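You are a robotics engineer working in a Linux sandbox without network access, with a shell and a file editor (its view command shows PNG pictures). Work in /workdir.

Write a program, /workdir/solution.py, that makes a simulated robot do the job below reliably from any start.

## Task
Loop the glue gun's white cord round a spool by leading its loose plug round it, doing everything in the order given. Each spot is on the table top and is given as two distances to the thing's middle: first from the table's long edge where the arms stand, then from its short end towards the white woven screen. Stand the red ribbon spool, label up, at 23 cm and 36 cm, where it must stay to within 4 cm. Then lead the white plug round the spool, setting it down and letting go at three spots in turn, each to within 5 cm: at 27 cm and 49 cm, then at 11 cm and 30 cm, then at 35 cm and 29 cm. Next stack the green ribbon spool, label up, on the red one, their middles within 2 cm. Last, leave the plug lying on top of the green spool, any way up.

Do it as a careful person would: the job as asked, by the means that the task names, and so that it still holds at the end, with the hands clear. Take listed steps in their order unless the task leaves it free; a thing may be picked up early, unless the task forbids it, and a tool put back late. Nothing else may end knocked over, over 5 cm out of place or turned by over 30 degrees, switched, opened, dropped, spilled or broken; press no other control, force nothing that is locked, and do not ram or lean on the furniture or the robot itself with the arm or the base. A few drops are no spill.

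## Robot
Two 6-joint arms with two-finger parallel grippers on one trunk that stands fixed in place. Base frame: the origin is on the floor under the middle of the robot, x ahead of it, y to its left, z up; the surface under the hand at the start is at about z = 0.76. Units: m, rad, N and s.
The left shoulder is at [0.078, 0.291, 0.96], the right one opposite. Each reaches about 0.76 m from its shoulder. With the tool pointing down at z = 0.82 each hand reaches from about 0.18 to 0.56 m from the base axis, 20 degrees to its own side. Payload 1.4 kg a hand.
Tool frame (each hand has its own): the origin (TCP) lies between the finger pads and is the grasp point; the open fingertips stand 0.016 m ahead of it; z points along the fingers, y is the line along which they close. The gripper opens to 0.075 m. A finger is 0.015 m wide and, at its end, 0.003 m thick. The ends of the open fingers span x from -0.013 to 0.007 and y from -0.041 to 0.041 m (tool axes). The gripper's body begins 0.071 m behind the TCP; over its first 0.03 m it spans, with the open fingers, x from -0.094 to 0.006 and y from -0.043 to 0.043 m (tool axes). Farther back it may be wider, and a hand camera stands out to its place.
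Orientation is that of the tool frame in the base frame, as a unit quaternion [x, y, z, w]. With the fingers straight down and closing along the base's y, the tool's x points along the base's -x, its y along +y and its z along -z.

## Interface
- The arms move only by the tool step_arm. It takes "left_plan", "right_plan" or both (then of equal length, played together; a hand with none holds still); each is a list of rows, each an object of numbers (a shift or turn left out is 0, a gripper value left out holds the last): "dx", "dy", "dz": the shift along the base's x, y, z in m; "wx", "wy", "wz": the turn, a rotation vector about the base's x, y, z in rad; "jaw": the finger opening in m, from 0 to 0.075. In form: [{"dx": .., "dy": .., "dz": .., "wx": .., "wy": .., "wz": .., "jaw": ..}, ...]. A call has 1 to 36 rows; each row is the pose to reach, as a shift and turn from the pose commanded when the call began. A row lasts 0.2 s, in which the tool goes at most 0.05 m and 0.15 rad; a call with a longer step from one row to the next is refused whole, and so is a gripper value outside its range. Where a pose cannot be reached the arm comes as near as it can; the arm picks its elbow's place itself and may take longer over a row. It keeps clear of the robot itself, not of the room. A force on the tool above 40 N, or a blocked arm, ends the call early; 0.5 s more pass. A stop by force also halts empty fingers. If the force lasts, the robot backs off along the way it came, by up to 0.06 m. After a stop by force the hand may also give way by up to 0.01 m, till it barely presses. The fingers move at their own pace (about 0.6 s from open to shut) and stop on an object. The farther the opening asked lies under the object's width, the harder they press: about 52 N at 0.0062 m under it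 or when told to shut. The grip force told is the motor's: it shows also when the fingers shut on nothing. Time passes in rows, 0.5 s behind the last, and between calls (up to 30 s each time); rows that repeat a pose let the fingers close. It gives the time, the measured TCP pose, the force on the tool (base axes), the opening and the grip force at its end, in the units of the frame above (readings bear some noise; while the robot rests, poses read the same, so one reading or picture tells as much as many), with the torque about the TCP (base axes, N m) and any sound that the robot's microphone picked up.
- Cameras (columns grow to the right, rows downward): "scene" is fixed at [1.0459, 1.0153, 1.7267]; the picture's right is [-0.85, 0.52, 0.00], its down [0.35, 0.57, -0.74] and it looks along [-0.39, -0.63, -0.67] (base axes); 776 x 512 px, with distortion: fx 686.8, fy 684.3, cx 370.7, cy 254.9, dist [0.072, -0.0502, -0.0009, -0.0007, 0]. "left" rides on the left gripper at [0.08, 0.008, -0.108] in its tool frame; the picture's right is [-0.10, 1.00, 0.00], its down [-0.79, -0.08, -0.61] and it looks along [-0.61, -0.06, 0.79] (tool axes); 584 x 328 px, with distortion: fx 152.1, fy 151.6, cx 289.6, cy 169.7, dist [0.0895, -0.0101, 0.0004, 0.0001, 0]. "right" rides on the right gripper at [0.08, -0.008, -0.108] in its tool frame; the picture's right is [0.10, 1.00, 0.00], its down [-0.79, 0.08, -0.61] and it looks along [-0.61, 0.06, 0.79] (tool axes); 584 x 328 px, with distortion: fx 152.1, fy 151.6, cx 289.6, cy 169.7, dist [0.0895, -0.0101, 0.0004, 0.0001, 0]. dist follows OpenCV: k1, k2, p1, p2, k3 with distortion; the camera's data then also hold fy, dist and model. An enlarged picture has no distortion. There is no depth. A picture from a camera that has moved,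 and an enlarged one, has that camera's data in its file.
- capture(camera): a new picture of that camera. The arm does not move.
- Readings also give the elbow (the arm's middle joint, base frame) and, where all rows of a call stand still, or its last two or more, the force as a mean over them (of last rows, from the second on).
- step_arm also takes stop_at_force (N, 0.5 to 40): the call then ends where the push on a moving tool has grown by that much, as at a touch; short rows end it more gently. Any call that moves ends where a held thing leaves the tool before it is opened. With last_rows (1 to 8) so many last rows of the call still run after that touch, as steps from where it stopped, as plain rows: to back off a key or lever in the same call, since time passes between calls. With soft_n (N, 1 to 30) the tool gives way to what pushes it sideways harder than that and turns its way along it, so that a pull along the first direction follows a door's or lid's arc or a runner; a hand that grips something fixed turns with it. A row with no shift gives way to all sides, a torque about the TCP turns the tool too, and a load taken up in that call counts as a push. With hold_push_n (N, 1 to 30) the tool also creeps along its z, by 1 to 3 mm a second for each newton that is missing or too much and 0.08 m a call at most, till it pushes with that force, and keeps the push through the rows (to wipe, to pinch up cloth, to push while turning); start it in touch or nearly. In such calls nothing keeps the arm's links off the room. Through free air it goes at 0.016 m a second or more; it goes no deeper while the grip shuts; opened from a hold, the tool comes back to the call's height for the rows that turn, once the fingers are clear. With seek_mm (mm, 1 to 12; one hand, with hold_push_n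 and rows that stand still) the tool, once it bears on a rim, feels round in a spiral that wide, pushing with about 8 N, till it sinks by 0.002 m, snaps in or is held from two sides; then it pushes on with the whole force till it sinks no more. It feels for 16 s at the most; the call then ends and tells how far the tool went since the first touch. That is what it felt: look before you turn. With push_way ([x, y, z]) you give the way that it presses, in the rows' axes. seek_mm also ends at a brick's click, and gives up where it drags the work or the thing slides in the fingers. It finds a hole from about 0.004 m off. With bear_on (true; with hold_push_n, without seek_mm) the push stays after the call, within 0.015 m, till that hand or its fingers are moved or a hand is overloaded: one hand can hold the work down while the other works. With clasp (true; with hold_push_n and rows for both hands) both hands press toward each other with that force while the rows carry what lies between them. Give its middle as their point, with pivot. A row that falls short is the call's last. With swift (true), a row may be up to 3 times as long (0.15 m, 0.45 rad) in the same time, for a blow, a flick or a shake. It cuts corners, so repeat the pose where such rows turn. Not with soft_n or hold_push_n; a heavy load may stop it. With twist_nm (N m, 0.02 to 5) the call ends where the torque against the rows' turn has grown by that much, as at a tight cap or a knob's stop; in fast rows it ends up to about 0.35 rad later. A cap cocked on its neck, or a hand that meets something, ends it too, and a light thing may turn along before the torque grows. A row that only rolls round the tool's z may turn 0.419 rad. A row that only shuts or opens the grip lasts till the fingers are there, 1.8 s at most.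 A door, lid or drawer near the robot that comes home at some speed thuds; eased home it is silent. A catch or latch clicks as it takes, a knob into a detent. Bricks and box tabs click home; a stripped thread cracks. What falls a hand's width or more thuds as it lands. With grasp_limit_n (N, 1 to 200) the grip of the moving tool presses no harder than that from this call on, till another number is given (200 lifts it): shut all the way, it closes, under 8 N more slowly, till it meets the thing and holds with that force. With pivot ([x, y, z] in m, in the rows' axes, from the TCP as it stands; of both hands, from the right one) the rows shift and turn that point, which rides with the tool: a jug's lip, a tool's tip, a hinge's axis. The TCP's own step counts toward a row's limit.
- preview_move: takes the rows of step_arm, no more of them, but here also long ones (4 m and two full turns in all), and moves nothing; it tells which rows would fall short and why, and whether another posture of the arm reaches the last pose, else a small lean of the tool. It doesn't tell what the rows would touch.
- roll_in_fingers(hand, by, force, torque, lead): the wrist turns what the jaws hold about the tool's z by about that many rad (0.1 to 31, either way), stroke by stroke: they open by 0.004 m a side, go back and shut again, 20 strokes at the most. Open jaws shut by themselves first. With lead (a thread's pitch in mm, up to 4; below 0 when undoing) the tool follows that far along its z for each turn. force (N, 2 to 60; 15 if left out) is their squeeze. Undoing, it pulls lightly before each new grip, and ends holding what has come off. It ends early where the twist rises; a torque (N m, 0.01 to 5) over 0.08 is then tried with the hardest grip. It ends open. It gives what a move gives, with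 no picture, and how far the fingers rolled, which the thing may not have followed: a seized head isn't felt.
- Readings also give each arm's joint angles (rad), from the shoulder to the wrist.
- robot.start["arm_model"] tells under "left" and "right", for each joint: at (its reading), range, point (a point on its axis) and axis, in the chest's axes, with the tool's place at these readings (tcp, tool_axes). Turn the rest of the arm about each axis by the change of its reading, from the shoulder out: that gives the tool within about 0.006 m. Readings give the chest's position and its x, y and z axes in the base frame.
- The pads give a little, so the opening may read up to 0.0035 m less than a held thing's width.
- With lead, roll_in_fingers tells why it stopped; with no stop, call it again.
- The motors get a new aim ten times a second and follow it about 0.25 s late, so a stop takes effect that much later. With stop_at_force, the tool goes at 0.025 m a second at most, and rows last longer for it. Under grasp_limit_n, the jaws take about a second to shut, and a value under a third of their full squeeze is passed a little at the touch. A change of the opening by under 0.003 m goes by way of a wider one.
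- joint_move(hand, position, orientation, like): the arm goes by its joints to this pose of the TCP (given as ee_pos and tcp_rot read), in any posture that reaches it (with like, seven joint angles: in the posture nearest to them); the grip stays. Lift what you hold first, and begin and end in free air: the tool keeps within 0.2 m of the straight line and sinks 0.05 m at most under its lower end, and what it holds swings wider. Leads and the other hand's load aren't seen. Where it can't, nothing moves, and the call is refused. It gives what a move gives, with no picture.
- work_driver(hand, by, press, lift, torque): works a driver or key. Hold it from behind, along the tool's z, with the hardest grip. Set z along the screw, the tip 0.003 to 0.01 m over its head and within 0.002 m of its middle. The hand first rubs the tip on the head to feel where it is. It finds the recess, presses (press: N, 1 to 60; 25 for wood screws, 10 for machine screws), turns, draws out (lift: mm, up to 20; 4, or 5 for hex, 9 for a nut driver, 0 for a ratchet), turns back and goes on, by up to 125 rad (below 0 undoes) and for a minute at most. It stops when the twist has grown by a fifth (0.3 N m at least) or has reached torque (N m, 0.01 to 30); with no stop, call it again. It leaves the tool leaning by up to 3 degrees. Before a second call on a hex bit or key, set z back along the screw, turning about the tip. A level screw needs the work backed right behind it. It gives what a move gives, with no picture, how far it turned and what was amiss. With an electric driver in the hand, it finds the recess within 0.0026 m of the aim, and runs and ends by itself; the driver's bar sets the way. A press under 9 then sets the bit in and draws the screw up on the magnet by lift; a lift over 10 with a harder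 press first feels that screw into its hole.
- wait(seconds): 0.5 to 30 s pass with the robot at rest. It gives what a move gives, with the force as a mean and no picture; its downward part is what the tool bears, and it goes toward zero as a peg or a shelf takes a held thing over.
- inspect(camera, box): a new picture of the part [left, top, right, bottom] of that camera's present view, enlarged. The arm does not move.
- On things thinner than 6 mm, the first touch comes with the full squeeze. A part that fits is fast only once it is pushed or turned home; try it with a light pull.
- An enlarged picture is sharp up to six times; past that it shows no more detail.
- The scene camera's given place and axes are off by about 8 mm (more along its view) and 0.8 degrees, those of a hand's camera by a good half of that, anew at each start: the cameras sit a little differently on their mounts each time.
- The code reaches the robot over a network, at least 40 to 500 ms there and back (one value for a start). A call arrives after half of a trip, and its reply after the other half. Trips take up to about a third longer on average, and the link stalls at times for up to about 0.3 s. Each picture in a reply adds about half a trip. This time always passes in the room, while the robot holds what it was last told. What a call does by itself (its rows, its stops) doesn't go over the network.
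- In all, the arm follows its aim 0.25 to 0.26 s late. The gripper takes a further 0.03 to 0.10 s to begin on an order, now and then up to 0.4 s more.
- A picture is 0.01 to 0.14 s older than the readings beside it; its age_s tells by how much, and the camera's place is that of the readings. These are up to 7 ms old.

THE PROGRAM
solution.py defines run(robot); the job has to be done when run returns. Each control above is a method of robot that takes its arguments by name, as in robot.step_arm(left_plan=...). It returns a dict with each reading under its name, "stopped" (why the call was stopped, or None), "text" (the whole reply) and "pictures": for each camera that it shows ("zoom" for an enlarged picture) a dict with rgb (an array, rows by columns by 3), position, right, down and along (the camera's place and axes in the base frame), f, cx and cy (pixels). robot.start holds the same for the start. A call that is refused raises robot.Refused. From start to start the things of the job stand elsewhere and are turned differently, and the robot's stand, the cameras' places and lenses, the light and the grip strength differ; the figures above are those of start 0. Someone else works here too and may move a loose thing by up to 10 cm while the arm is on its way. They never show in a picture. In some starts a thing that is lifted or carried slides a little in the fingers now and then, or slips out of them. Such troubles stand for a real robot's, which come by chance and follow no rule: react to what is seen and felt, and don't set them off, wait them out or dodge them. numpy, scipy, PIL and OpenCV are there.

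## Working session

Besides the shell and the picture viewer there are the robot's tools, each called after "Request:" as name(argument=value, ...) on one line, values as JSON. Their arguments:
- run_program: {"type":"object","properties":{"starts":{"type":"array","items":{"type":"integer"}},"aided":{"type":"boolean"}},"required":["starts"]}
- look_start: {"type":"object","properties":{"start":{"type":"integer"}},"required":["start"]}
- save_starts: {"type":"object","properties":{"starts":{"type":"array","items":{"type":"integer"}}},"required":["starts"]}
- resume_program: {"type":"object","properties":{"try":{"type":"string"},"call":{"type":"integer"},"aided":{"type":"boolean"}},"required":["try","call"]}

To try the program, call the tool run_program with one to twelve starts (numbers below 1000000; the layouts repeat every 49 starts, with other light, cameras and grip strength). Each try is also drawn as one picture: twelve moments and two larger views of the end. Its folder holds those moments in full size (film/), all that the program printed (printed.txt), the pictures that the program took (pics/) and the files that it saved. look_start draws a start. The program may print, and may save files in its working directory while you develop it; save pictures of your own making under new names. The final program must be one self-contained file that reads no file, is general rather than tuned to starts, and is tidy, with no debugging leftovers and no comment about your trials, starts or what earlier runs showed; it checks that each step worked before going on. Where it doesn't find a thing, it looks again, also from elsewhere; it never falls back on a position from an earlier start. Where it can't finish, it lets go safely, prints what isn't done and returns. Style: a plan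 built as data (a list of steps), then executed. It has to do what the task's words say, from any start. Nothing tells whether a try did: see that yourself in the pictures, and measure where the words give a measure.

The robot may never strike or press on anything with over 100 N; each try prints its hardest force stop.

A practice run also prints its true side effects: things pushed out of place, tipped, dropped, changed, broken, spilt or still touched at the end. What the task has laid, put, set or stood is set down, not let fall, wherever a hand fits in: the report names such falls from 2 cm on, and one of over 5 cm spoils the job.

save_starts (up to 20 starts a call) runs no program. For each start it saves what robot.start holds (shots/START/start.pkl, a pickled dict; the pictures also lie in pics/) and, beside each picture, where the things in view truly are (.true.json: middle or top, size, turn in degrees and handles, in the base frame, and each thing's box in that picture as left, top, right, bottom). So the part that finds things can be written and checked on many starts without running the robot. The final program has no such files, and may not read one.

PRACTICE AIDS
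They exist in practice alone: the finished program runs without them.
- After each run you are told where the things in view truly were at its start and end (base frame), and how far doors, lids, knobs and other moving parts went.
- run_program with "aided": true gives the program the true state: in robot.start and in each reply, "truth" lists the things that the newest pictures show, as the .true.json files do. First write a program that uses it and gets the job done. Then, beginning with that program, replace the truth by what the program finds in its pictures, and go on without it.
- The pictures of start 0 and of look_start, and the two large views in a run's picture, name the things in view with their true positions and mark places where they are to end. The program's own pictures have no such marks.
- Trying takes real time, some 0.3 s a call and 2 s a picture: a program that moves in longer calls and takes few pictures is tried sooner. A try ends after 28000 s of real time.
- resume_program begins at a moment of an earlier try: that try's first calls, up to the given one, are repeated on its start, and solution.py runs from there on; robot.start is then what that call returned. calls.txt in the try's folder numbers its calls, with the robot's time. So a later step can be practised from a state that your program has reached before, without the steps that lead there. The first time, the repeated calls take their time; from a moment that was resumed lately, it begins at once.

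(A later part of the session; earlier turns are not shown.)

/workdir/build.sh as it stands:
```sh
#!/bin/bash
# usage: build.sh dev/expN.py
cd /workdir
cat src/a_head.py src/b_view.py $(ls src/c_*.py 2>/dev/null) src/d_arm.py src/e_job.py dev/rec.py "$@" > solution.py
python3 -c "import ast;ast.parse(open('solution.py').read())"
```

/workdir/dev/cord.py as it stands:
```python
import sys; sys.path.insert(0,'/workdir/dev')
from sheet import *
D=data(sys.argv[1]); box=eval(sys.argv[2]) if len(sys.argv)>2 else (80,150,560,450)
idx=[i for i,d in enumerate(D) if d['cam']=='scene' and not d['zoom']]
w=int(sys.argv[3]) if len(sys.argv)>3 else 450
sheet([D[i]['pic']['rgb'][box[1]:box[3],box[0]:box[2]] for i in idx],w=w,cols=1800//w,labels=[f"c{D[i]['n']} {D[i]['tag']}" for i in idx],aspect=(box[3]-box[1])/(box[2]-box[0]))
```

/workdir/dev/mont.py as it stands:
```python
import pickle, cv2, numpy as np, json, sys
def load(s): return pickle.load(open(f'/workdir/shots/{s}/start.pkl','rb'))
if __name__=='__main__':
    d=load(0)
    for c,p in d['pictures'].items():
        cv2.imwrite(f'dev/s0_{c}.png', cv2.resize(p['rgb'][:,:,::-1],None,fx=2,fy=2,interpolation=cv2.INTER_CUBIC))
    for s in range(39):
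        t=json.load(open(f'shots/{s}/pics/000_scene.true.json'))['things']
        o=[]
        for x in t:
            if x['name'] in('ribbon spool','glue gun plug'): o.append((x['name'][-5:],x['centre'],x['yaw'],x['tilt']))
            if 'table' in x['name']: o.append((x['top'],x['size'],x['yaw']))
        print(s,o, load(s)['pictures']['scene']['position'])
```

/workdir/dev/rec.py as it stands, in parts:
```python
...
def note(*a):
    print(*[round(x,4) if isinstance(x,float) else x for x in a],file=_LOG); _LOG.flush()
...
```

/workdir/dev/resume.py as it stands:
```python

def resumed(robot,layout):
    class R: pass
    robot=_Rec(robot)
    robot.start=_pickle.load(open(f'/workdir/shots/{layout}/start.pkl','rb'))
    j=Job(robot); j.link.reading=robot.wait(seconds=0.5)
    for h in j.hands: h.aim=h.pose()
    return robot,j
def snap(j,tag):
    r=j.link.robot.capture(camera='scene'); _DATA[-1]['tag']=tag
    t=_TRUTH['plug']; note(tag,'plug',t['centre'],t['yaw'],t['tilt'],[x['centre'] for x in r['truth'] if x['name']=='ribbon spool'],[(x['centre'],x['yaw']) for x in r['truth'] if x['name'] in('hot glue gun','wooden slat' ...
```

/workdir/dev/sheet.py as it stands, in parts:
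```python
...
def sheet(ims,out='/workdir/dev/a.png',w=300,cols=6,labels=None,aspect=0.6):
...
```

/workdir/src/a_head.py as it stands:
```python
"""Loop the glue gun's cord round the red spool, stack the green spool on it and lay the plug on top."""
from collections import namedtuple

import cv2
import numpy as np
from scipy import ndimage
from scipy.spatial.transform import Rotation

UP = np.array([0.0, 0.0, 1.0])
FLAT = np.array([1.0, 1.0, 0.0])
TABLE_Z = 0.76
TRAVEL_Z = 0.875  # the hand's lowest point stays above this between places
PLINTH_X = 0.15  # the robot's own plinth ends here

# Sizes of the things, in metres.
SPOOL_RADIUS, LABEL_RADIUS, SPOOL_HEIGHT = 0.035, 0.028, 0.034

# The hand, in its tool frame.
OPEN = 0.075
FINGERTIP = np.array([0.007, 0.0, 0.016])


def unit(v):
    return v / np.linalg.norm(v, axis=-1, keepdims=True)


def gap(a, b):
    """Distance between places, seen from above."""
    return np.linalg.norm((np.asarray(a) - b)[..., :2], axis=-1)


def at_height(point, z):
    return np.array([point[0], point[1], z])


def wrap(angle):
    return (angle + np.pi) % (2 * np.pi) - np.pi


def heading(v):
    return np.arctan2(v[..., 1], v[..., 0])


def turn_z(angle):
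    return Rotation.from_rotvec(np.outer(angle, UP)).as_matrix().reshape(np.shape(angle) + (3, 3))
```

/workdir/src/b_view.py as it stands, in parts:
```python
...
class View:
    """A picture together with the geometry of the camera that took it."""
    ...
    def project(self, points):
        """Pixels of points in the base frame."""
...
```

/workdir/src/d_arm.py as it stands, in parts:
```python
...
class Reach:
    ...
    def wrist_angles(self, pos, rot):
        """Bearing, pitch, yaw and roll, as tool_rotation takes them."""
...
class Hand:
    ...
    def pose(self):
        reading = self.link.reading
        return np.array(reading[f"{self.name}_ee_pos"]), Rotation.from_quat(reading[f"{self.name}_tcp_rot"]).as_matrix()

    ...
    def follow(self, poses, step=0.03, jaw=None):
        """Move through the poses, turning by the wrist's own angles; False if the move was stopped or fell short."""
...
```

View /workdir/dev/a.png

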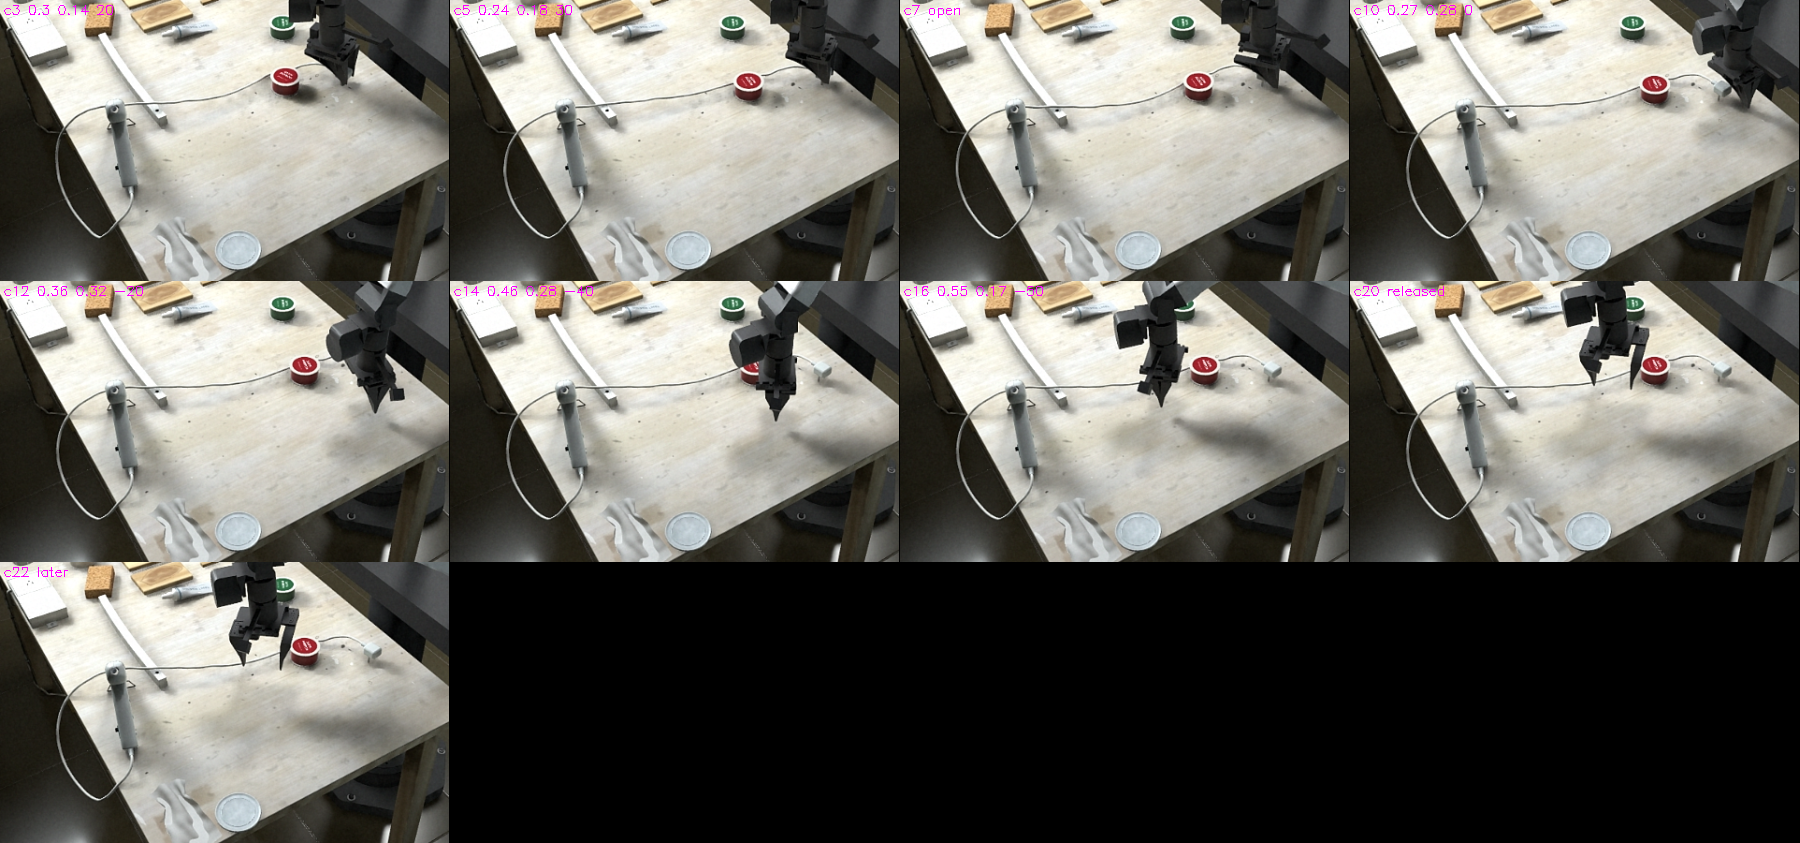

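```bash
cd /workdir && cat > dev/exp4.py <<'EOF'
def run(robot):
    robot,j=resumed(robot,0)
    try:
        h=j.hands[1]; p0,r0=h.pose(); note(np.degrees(h.reach.wrist_angles(p0,r0)))
        def go(x,y,dz,turn,step=0.015):
            h.follow([(np.array([x,y,p0[2]+dz]),turn_z(np.radians(turn))@r0)],step); snap(j,f'{x} {y} {dz} {turn}')
        go(0.44,-0.02,0.01,30)
        go(0.30,0.0,0.01,40)
        go(0.20,0.02,0.01,50)
        go(0.28,0.02,0.01,40)
        go(0.36,0.0,0.01,30)
        go(0.46,-0.03,0.01,20)
        go(0.36,0.0,0.15,30)
        go(0.22,0.0,0.25,30)
        go(0.22,0.1,0.35,30)
        go(0.25,0.15,0.2,10)
        go(0.27,0.17,0.1,0)
        go(0.31,0.15,0.01,-20)
    finally:
        _pickle.dump(_DATA,open('data.pkl','wb'))
EOF
./build.sh dev/resume.py dev/exp4.py
```

```text
(no output)
```

Request:
resume_program(try="011_start0", call=92, aided=true)

```text
start 0: the program ran to its end; ended at 143 s after 25 calls; force stops 0; side effects: gun plug is still touched; picture: runs/013_start0/film.png
truly, at the start (base frame, m): ribbon spool middle [0.499, -0.042, 0.777], turned 89.0 degrees; craft table far end top [0.55, 0.23, 0.76], turned 0.0 degrees; glue gun plug middle [0.61, -0.019, 0.78], turned 156.0 degrees; craft table top [0.66, -0.5, 0.76], turned 0.0 degrees; ribbon spool middle [0.334, -0.108, 0.777], turned 39.0 degrees; small wooden block middle [0.33, -0.33, 0.765], turned 0.0 degrees; craft adhesive tube middle [0.52, -0.23, 0.771], turned 90.0 degrees; small wooden block middle [0.25, -0.33, 0.765], turned 0.0 degrees; small wooden block middle [0.41, -0.33, 0.765], turned 0.0 degrees; adhesive tube cap middle [0.582, -0.23, 0.779], turned 90.0 degrees; wooden plaque middle [0.55, -0.33, 0.767], turned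 0.0 degrees; small wooden block middle [0.45, -0.41, 0.765], turned 0.0 degrees; candle holder middle [0.318, -0.506, 0.822], turned 0.0 degrees; round glass plate middle [0.32, -0.51, 0.762], turned 0.0 degrees; wooden slat middle [0.723, -0.13, 0.773], turned 90.0 degrees
truly, at the end (base frame, m): ribbon spool middle [0.428, 0.081, 0.777], turned 109.0 degrees; craft table far end top [0.55, 0.23, 0.76], turned 0.0 degrees; glue gun plug middle [0.265, 0.068, 0.944], turned -147.0 degrees; craft table top [0.66, -0.5, 0.76], turned 0.0 degrees; ribbon spool middle [0.334, -0.108, 0.777], turned 39.0 degrees; craft adhesive tube middle [0.52, -0.23, 0.771], turned 90.0 degrees; small wooden block middle [0.25, -0.33, 0.765], turned 0.0 degrees; small wooden block middle [0.33, -0.33, 0.765], turned 0.0 degrees
truly, parts that move: glue gun stand turns from 0 (shut) to 120 (open) degrees: -0 at the start, -0 to -0 on the way, -0 at the end; glue gun trigger turns from 0 (shut) to 20 (open) degrees: -0 at the start, -0 to -0 on the way, -0 at the end; loaded glue stick slides from 0 (shut) to 134 (open) mm: 0 at the start, 0 to 0 on the way, 0 at the end
```

```bash
cd /workdir && cut -c1-220 runs/013_start0/log.txt; python3 dev/cord.py runs/013_start0 "(80,120,560,440)"
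```

```text
[21.0096  0.0702 -5.9171 94.5622]
0.44 -0.02 0.01 30 plug [0.441, -0.035, 0.781] -133.0 3 [[0.428, 0.081, 0.777], [0.334, -0.108, 0.777]] [([0.723, -0.13, 0.773], 90.0), ([0.821, 0.081, 0.792], 74.0)] call 3
0.3 0.0 0.01 40 plug [0.303, -0.017, 0.781] -123.0 3 [[0.428, 0.081, 0.777], [0.334, -0.108, 0.777]] [([0.723, -0.13, 0.773], 90.0)] call 5
0.2 0.02 0.01 50 plug [0.206, -0.001, 0.782] -113.0 3 [[0.428, 0.081, 0.777], [0.334, -0.108, 0.777]] [] call 7
0.28 0.02 0.01 40 plug [0.279, 0.004, 0.787] -122.0 3 [[0.428, 0.081, 0.777], [0.334, -0.108, 0.777]] [] call 9
0.36 0.0 0.01 30 plug [0.357, -0.012, 0.787] -132.0 3 [[0.428, 0.081, 0.777], [0.334, -0.108, 0.777]] [([0.723, -0.13, 0.773], 90.0)] call 11
0.46 -0.03 0.01 20 plug [0.455, -0.038, 0.788] -142.0 3 [[0.428, 0.081, 0.777], [0.334, -0.108, 0.777]] [([0.723, -0.13, 0.773], 90.0)] call 13
0.36 0.0 0.15 30 plug [0.36, -0.014, 0.915] -132.0 4 [[0.428, 0.081, 0.777], [0.334, -0.108, 0.777]] [([0.723, -0.13, 0.773], 90.0)] call 15
   TEXT ['right hand out of reach, approached as far as the arm can: row 10 (row 10: joint 4 at its end (1 is at the shoulder); short by 0.008 m and 0.0 rad)']
0.22 0.0 0.25 30 plug [0.258, -0.012, 0.998] -132.0 2 [[0.428, 0.081, 0.777], [0.334, -0.108, 0.777]] [] call 17
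   TEXT ['right hand out of reach, approached as far as the arm can: row 1 (row 1: joint 4 at its end (1 is at the shoulder); short by 0.013 m and 0.0 rad)']
0.22 0.1 0.35 30 plug [0.257, -0.011, 0.998] -132.0 2 [[0.428, 0.081, 0.777], [0.334, -0.108, 0.777]] [] call 19
   TEXT ['right hand out of reach, approached as far as the arm can: row 2 (row 2: joint 4 at its end (1 is at the shoulder); short by 0.008 m and 0.017 rad)']
0.25 0.15 0.2 10 plug [0.255, 0.007, 0.998] -135.0 3 [[0.428, 0.081, 0.777], [0.334, -0.108, 0.777]] [] call 21
   TEXT ['right hand out of reach, approached as far as the arm can: row 6 (row 6: joint 6 at its end (1 is at the shoulder); short by 0.005 m and 0.017 rad)']
0.27 0.17 0.1 0 plug [0.265, 0.067, 0.946] -146.0 1 [[0.428, 0.081, 0.777], [0.334, -0.108, 0.777]] [] call 23
   TEXT ['right hand out of reach, approached as far as the arm can: row 1 (row 1: joint 6 at its end (1 is at the shoulder); short by 0.012 m and 0.052 rad)']
0.31 0.15 0.01 -20 plug [0.265, 0.068, 0.944] -147.0 1 [[0.428, 0.081, 0.777], [0.334, -0.108, 0.777]] [] call 25
```

View /workdir/dev/a.png

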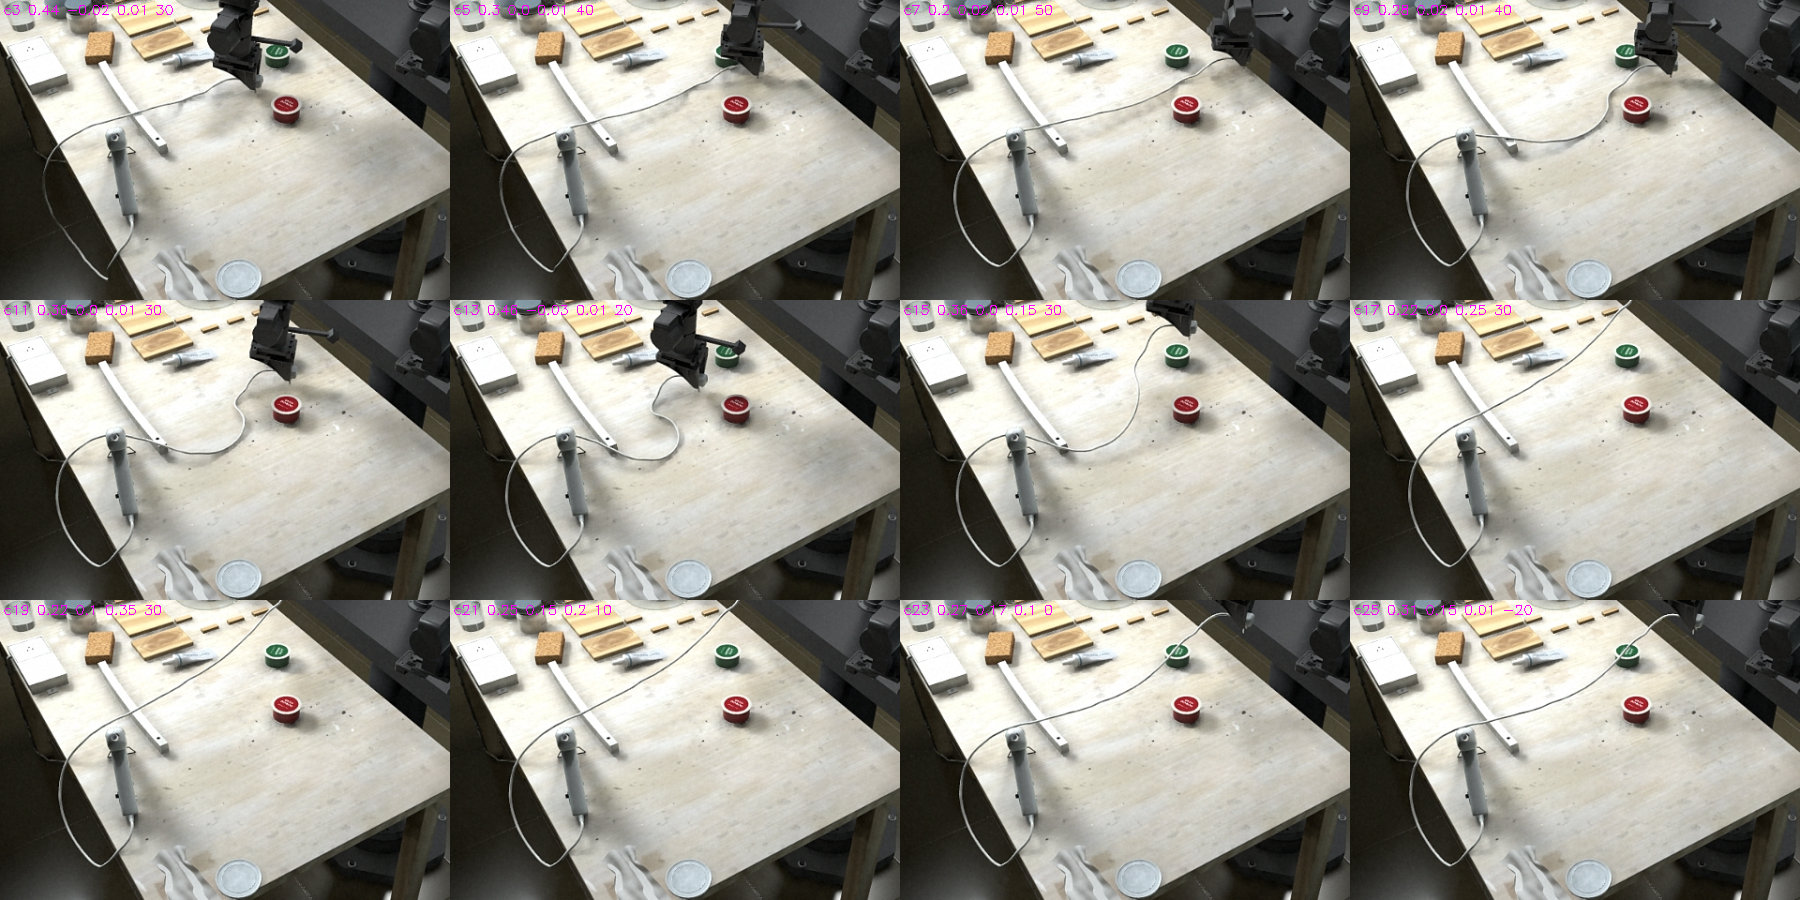

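```bash
cd /workdir && python3 - <<'EOF'
import json,glob
for s in range(49):
    o={}
    for f in glob.glob(f'shots/{s}/pics/*.true.json'):
        for t in json.load(open(f))['things']:
            if 'cord' in t['name']: o=t
    if o: print(s,{k:v for k,v in o.items() if k not in('box','name')})
EOF
cat > dev/t.py <<'EOF'
from mont import *
from sheet import sheet
for f in ('a_head','b_view'): exec(open(f'/workdir/src/{f}.py').read())
ims=[];L=[]
for s in (0,2,3,7,10,17,23,27,30,40,41,43,46,12,19):
    d=load(s); v=View(d['pictures']['scene'])
    T=json.load(open(f'/workdir/shots/{s}/pics/000_scene.true.json'))['things']
    far=[t for t in T if t['name']=='craft table far end'][0]['top']; corner=np.array([far[0]-0.35,far[1]+0.22,0.76])
    c=v.project(corner+[0.68,-0.35,-0.05]).astype(int)
    im=np.pad(v.rgb,((200,200),(200,200),(0,0)))[c[1]+200-150:c[1]+200+150,c[0]+200-150:c[0]+200+150]
    ims.append(255*(im/255)**0.7); L.append(s)
sheet(ims,w=330,cols=5,labels=L,aspect=1)
EOF
cd dev; python3 t.py
```

```text
(no output)
```

View /workdir/dev/a.png

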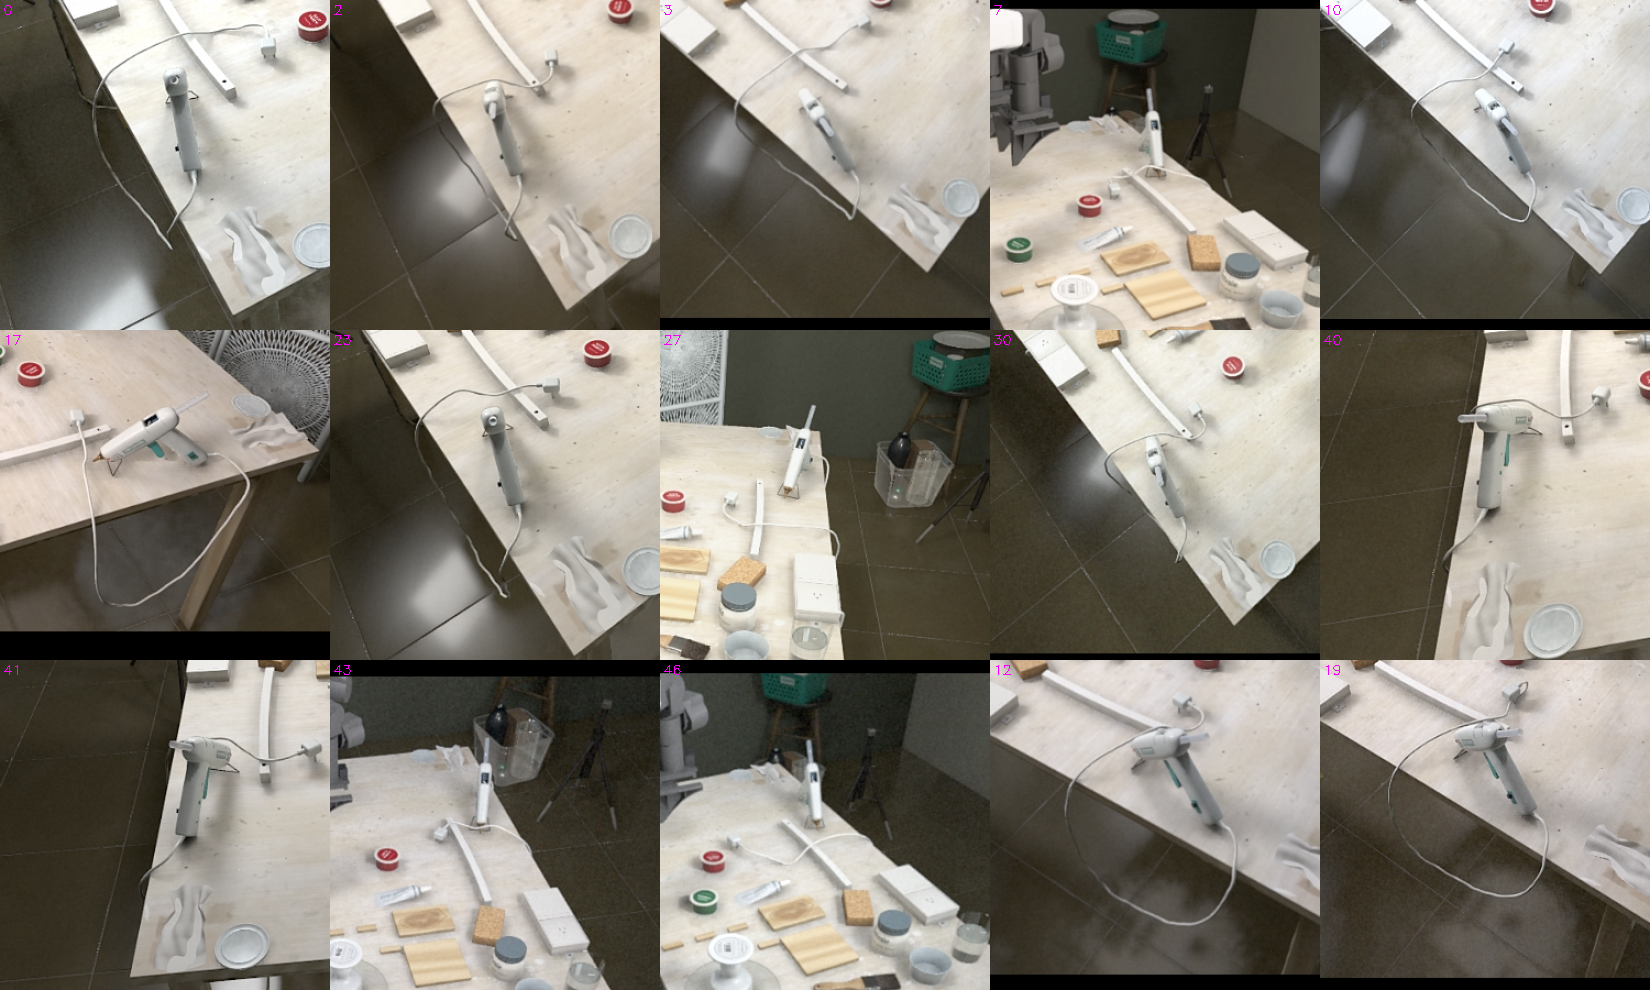

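```bash
cd /workdir && python3 - <<'EOF'
import json,glob,numpy as np
np.set_printoptions(precision=3,suppress=True,linewidth=220)
R=[]
for s in range(49):
    T=json.load(open(f'shots/{s}/pics/000_scene.true.json'))['things']
    far=[t for t in T if t['name']=='craft table far end'][0]['top']; c=np.array([far[0]-0.35,far[1]+0.22])
    f=lambda p:np.array([p[0]-c[0],c[1]-p[1]])
    sp=sorted([f(t['centre']) for t in T if t['name']=='ribbon spool'],key=lambda c:-c[0])
    p=[t for t in T if t['name']=='glue gun plug'][0]
    g=sp[1]
    R.append((s,*c,*g,np.linalg.norm(g-[.23,.36]),np.linalg.norm(g-[.27,.49]),*f(p['centre']),(p['yaw']-90-180+180)%360-180,np.linalg.norm(f(p['centre'])-sp[0])))
R=np.array(R)
print(R[np.argsort(R[:,5])][:12])
print(np.c_[R[:,0],R[:,9]][np.argsort(R[:,9])].astype(int).tolist())
print(np.sort(R[:,10])[:10])
EOF
```

```text
[[  33.       0.25     0.45     0.151    0.526    0.184    0.124    0.429    0.466  114.       0.168]
 [  17.       0.25     0.45     0.189    0.544    0.189    0.097    0.475    0.455  -20.       0.186]
 [  10.       0.15     0.4      0.181    0.546    0.192    0.105    0.464    0.502   12.       0.149]
 [  26.       0.2      0.5      0.171    0.559    0.208    0.121    0.448    0.496   54.       0.102]
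 [  36.       0.25     0.45     0.182    0.563    0.209    0.114    0.408    0.466   73.       0.125]
 [  27.       0.25     0.5      0.197    0.569    0.212    0.108    0.451    0.518 -113.       0.152]
 [   0.       0.2      0.45     0.134    0.558    0.22     0.152    0.41     0.469 -114.       0.113]
 [  18.       0.15     0.45     0.061    0.511    0.227    0.21     0.401    0.452 -142.       0.1  ]
 [  21.       0.2      0.45     0.093    0.544    0.229    0.185    0.395    0.468   40.       0.096]
 [  30.       0.2      0.5      0.079    0.543    0.237    0.198    0.464    0.451   85.       0.163]
 [   1.       0.2      0.4      0.136    0.586    0.245    0.165    0.453    0.494  157.       0.199]
 [  20.       0.2      0.45     0.121    0.586    0.251    0.177    0.424    0.463  -48.       0.163]]
[[37, -178], [38, -171], [5, -164], [22, -158], [44, -147], [18, -142], [25, -130], [0, -114], [27, -113], [39, -108], [28, -104], [16, -103], [42, -98], [46, -82], [29, -61], [47, -59], [48, -56], [20, -48], [14, -43], [23, -33], [4, -32], [17, -20], [3, -19], [35, -19], [31, -19], [10, 12], [6, 18], [41, 33], [24, 39], [21, 40], [43, 49], [26, 54], [40, 62], [2, 63], [45, 67], [36, 73], [8, 75], [7, 80], [12, 82], [30, 85], [11, 95], [32, 104], [34, 109], [15, 113], [33, 114], [13, 143], [9, 156], [1, 157], [19, 171]]
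[0.086 0.088 0.093 0.094 0.094 0.096 0.098 0.099 0.1   0.102]
```

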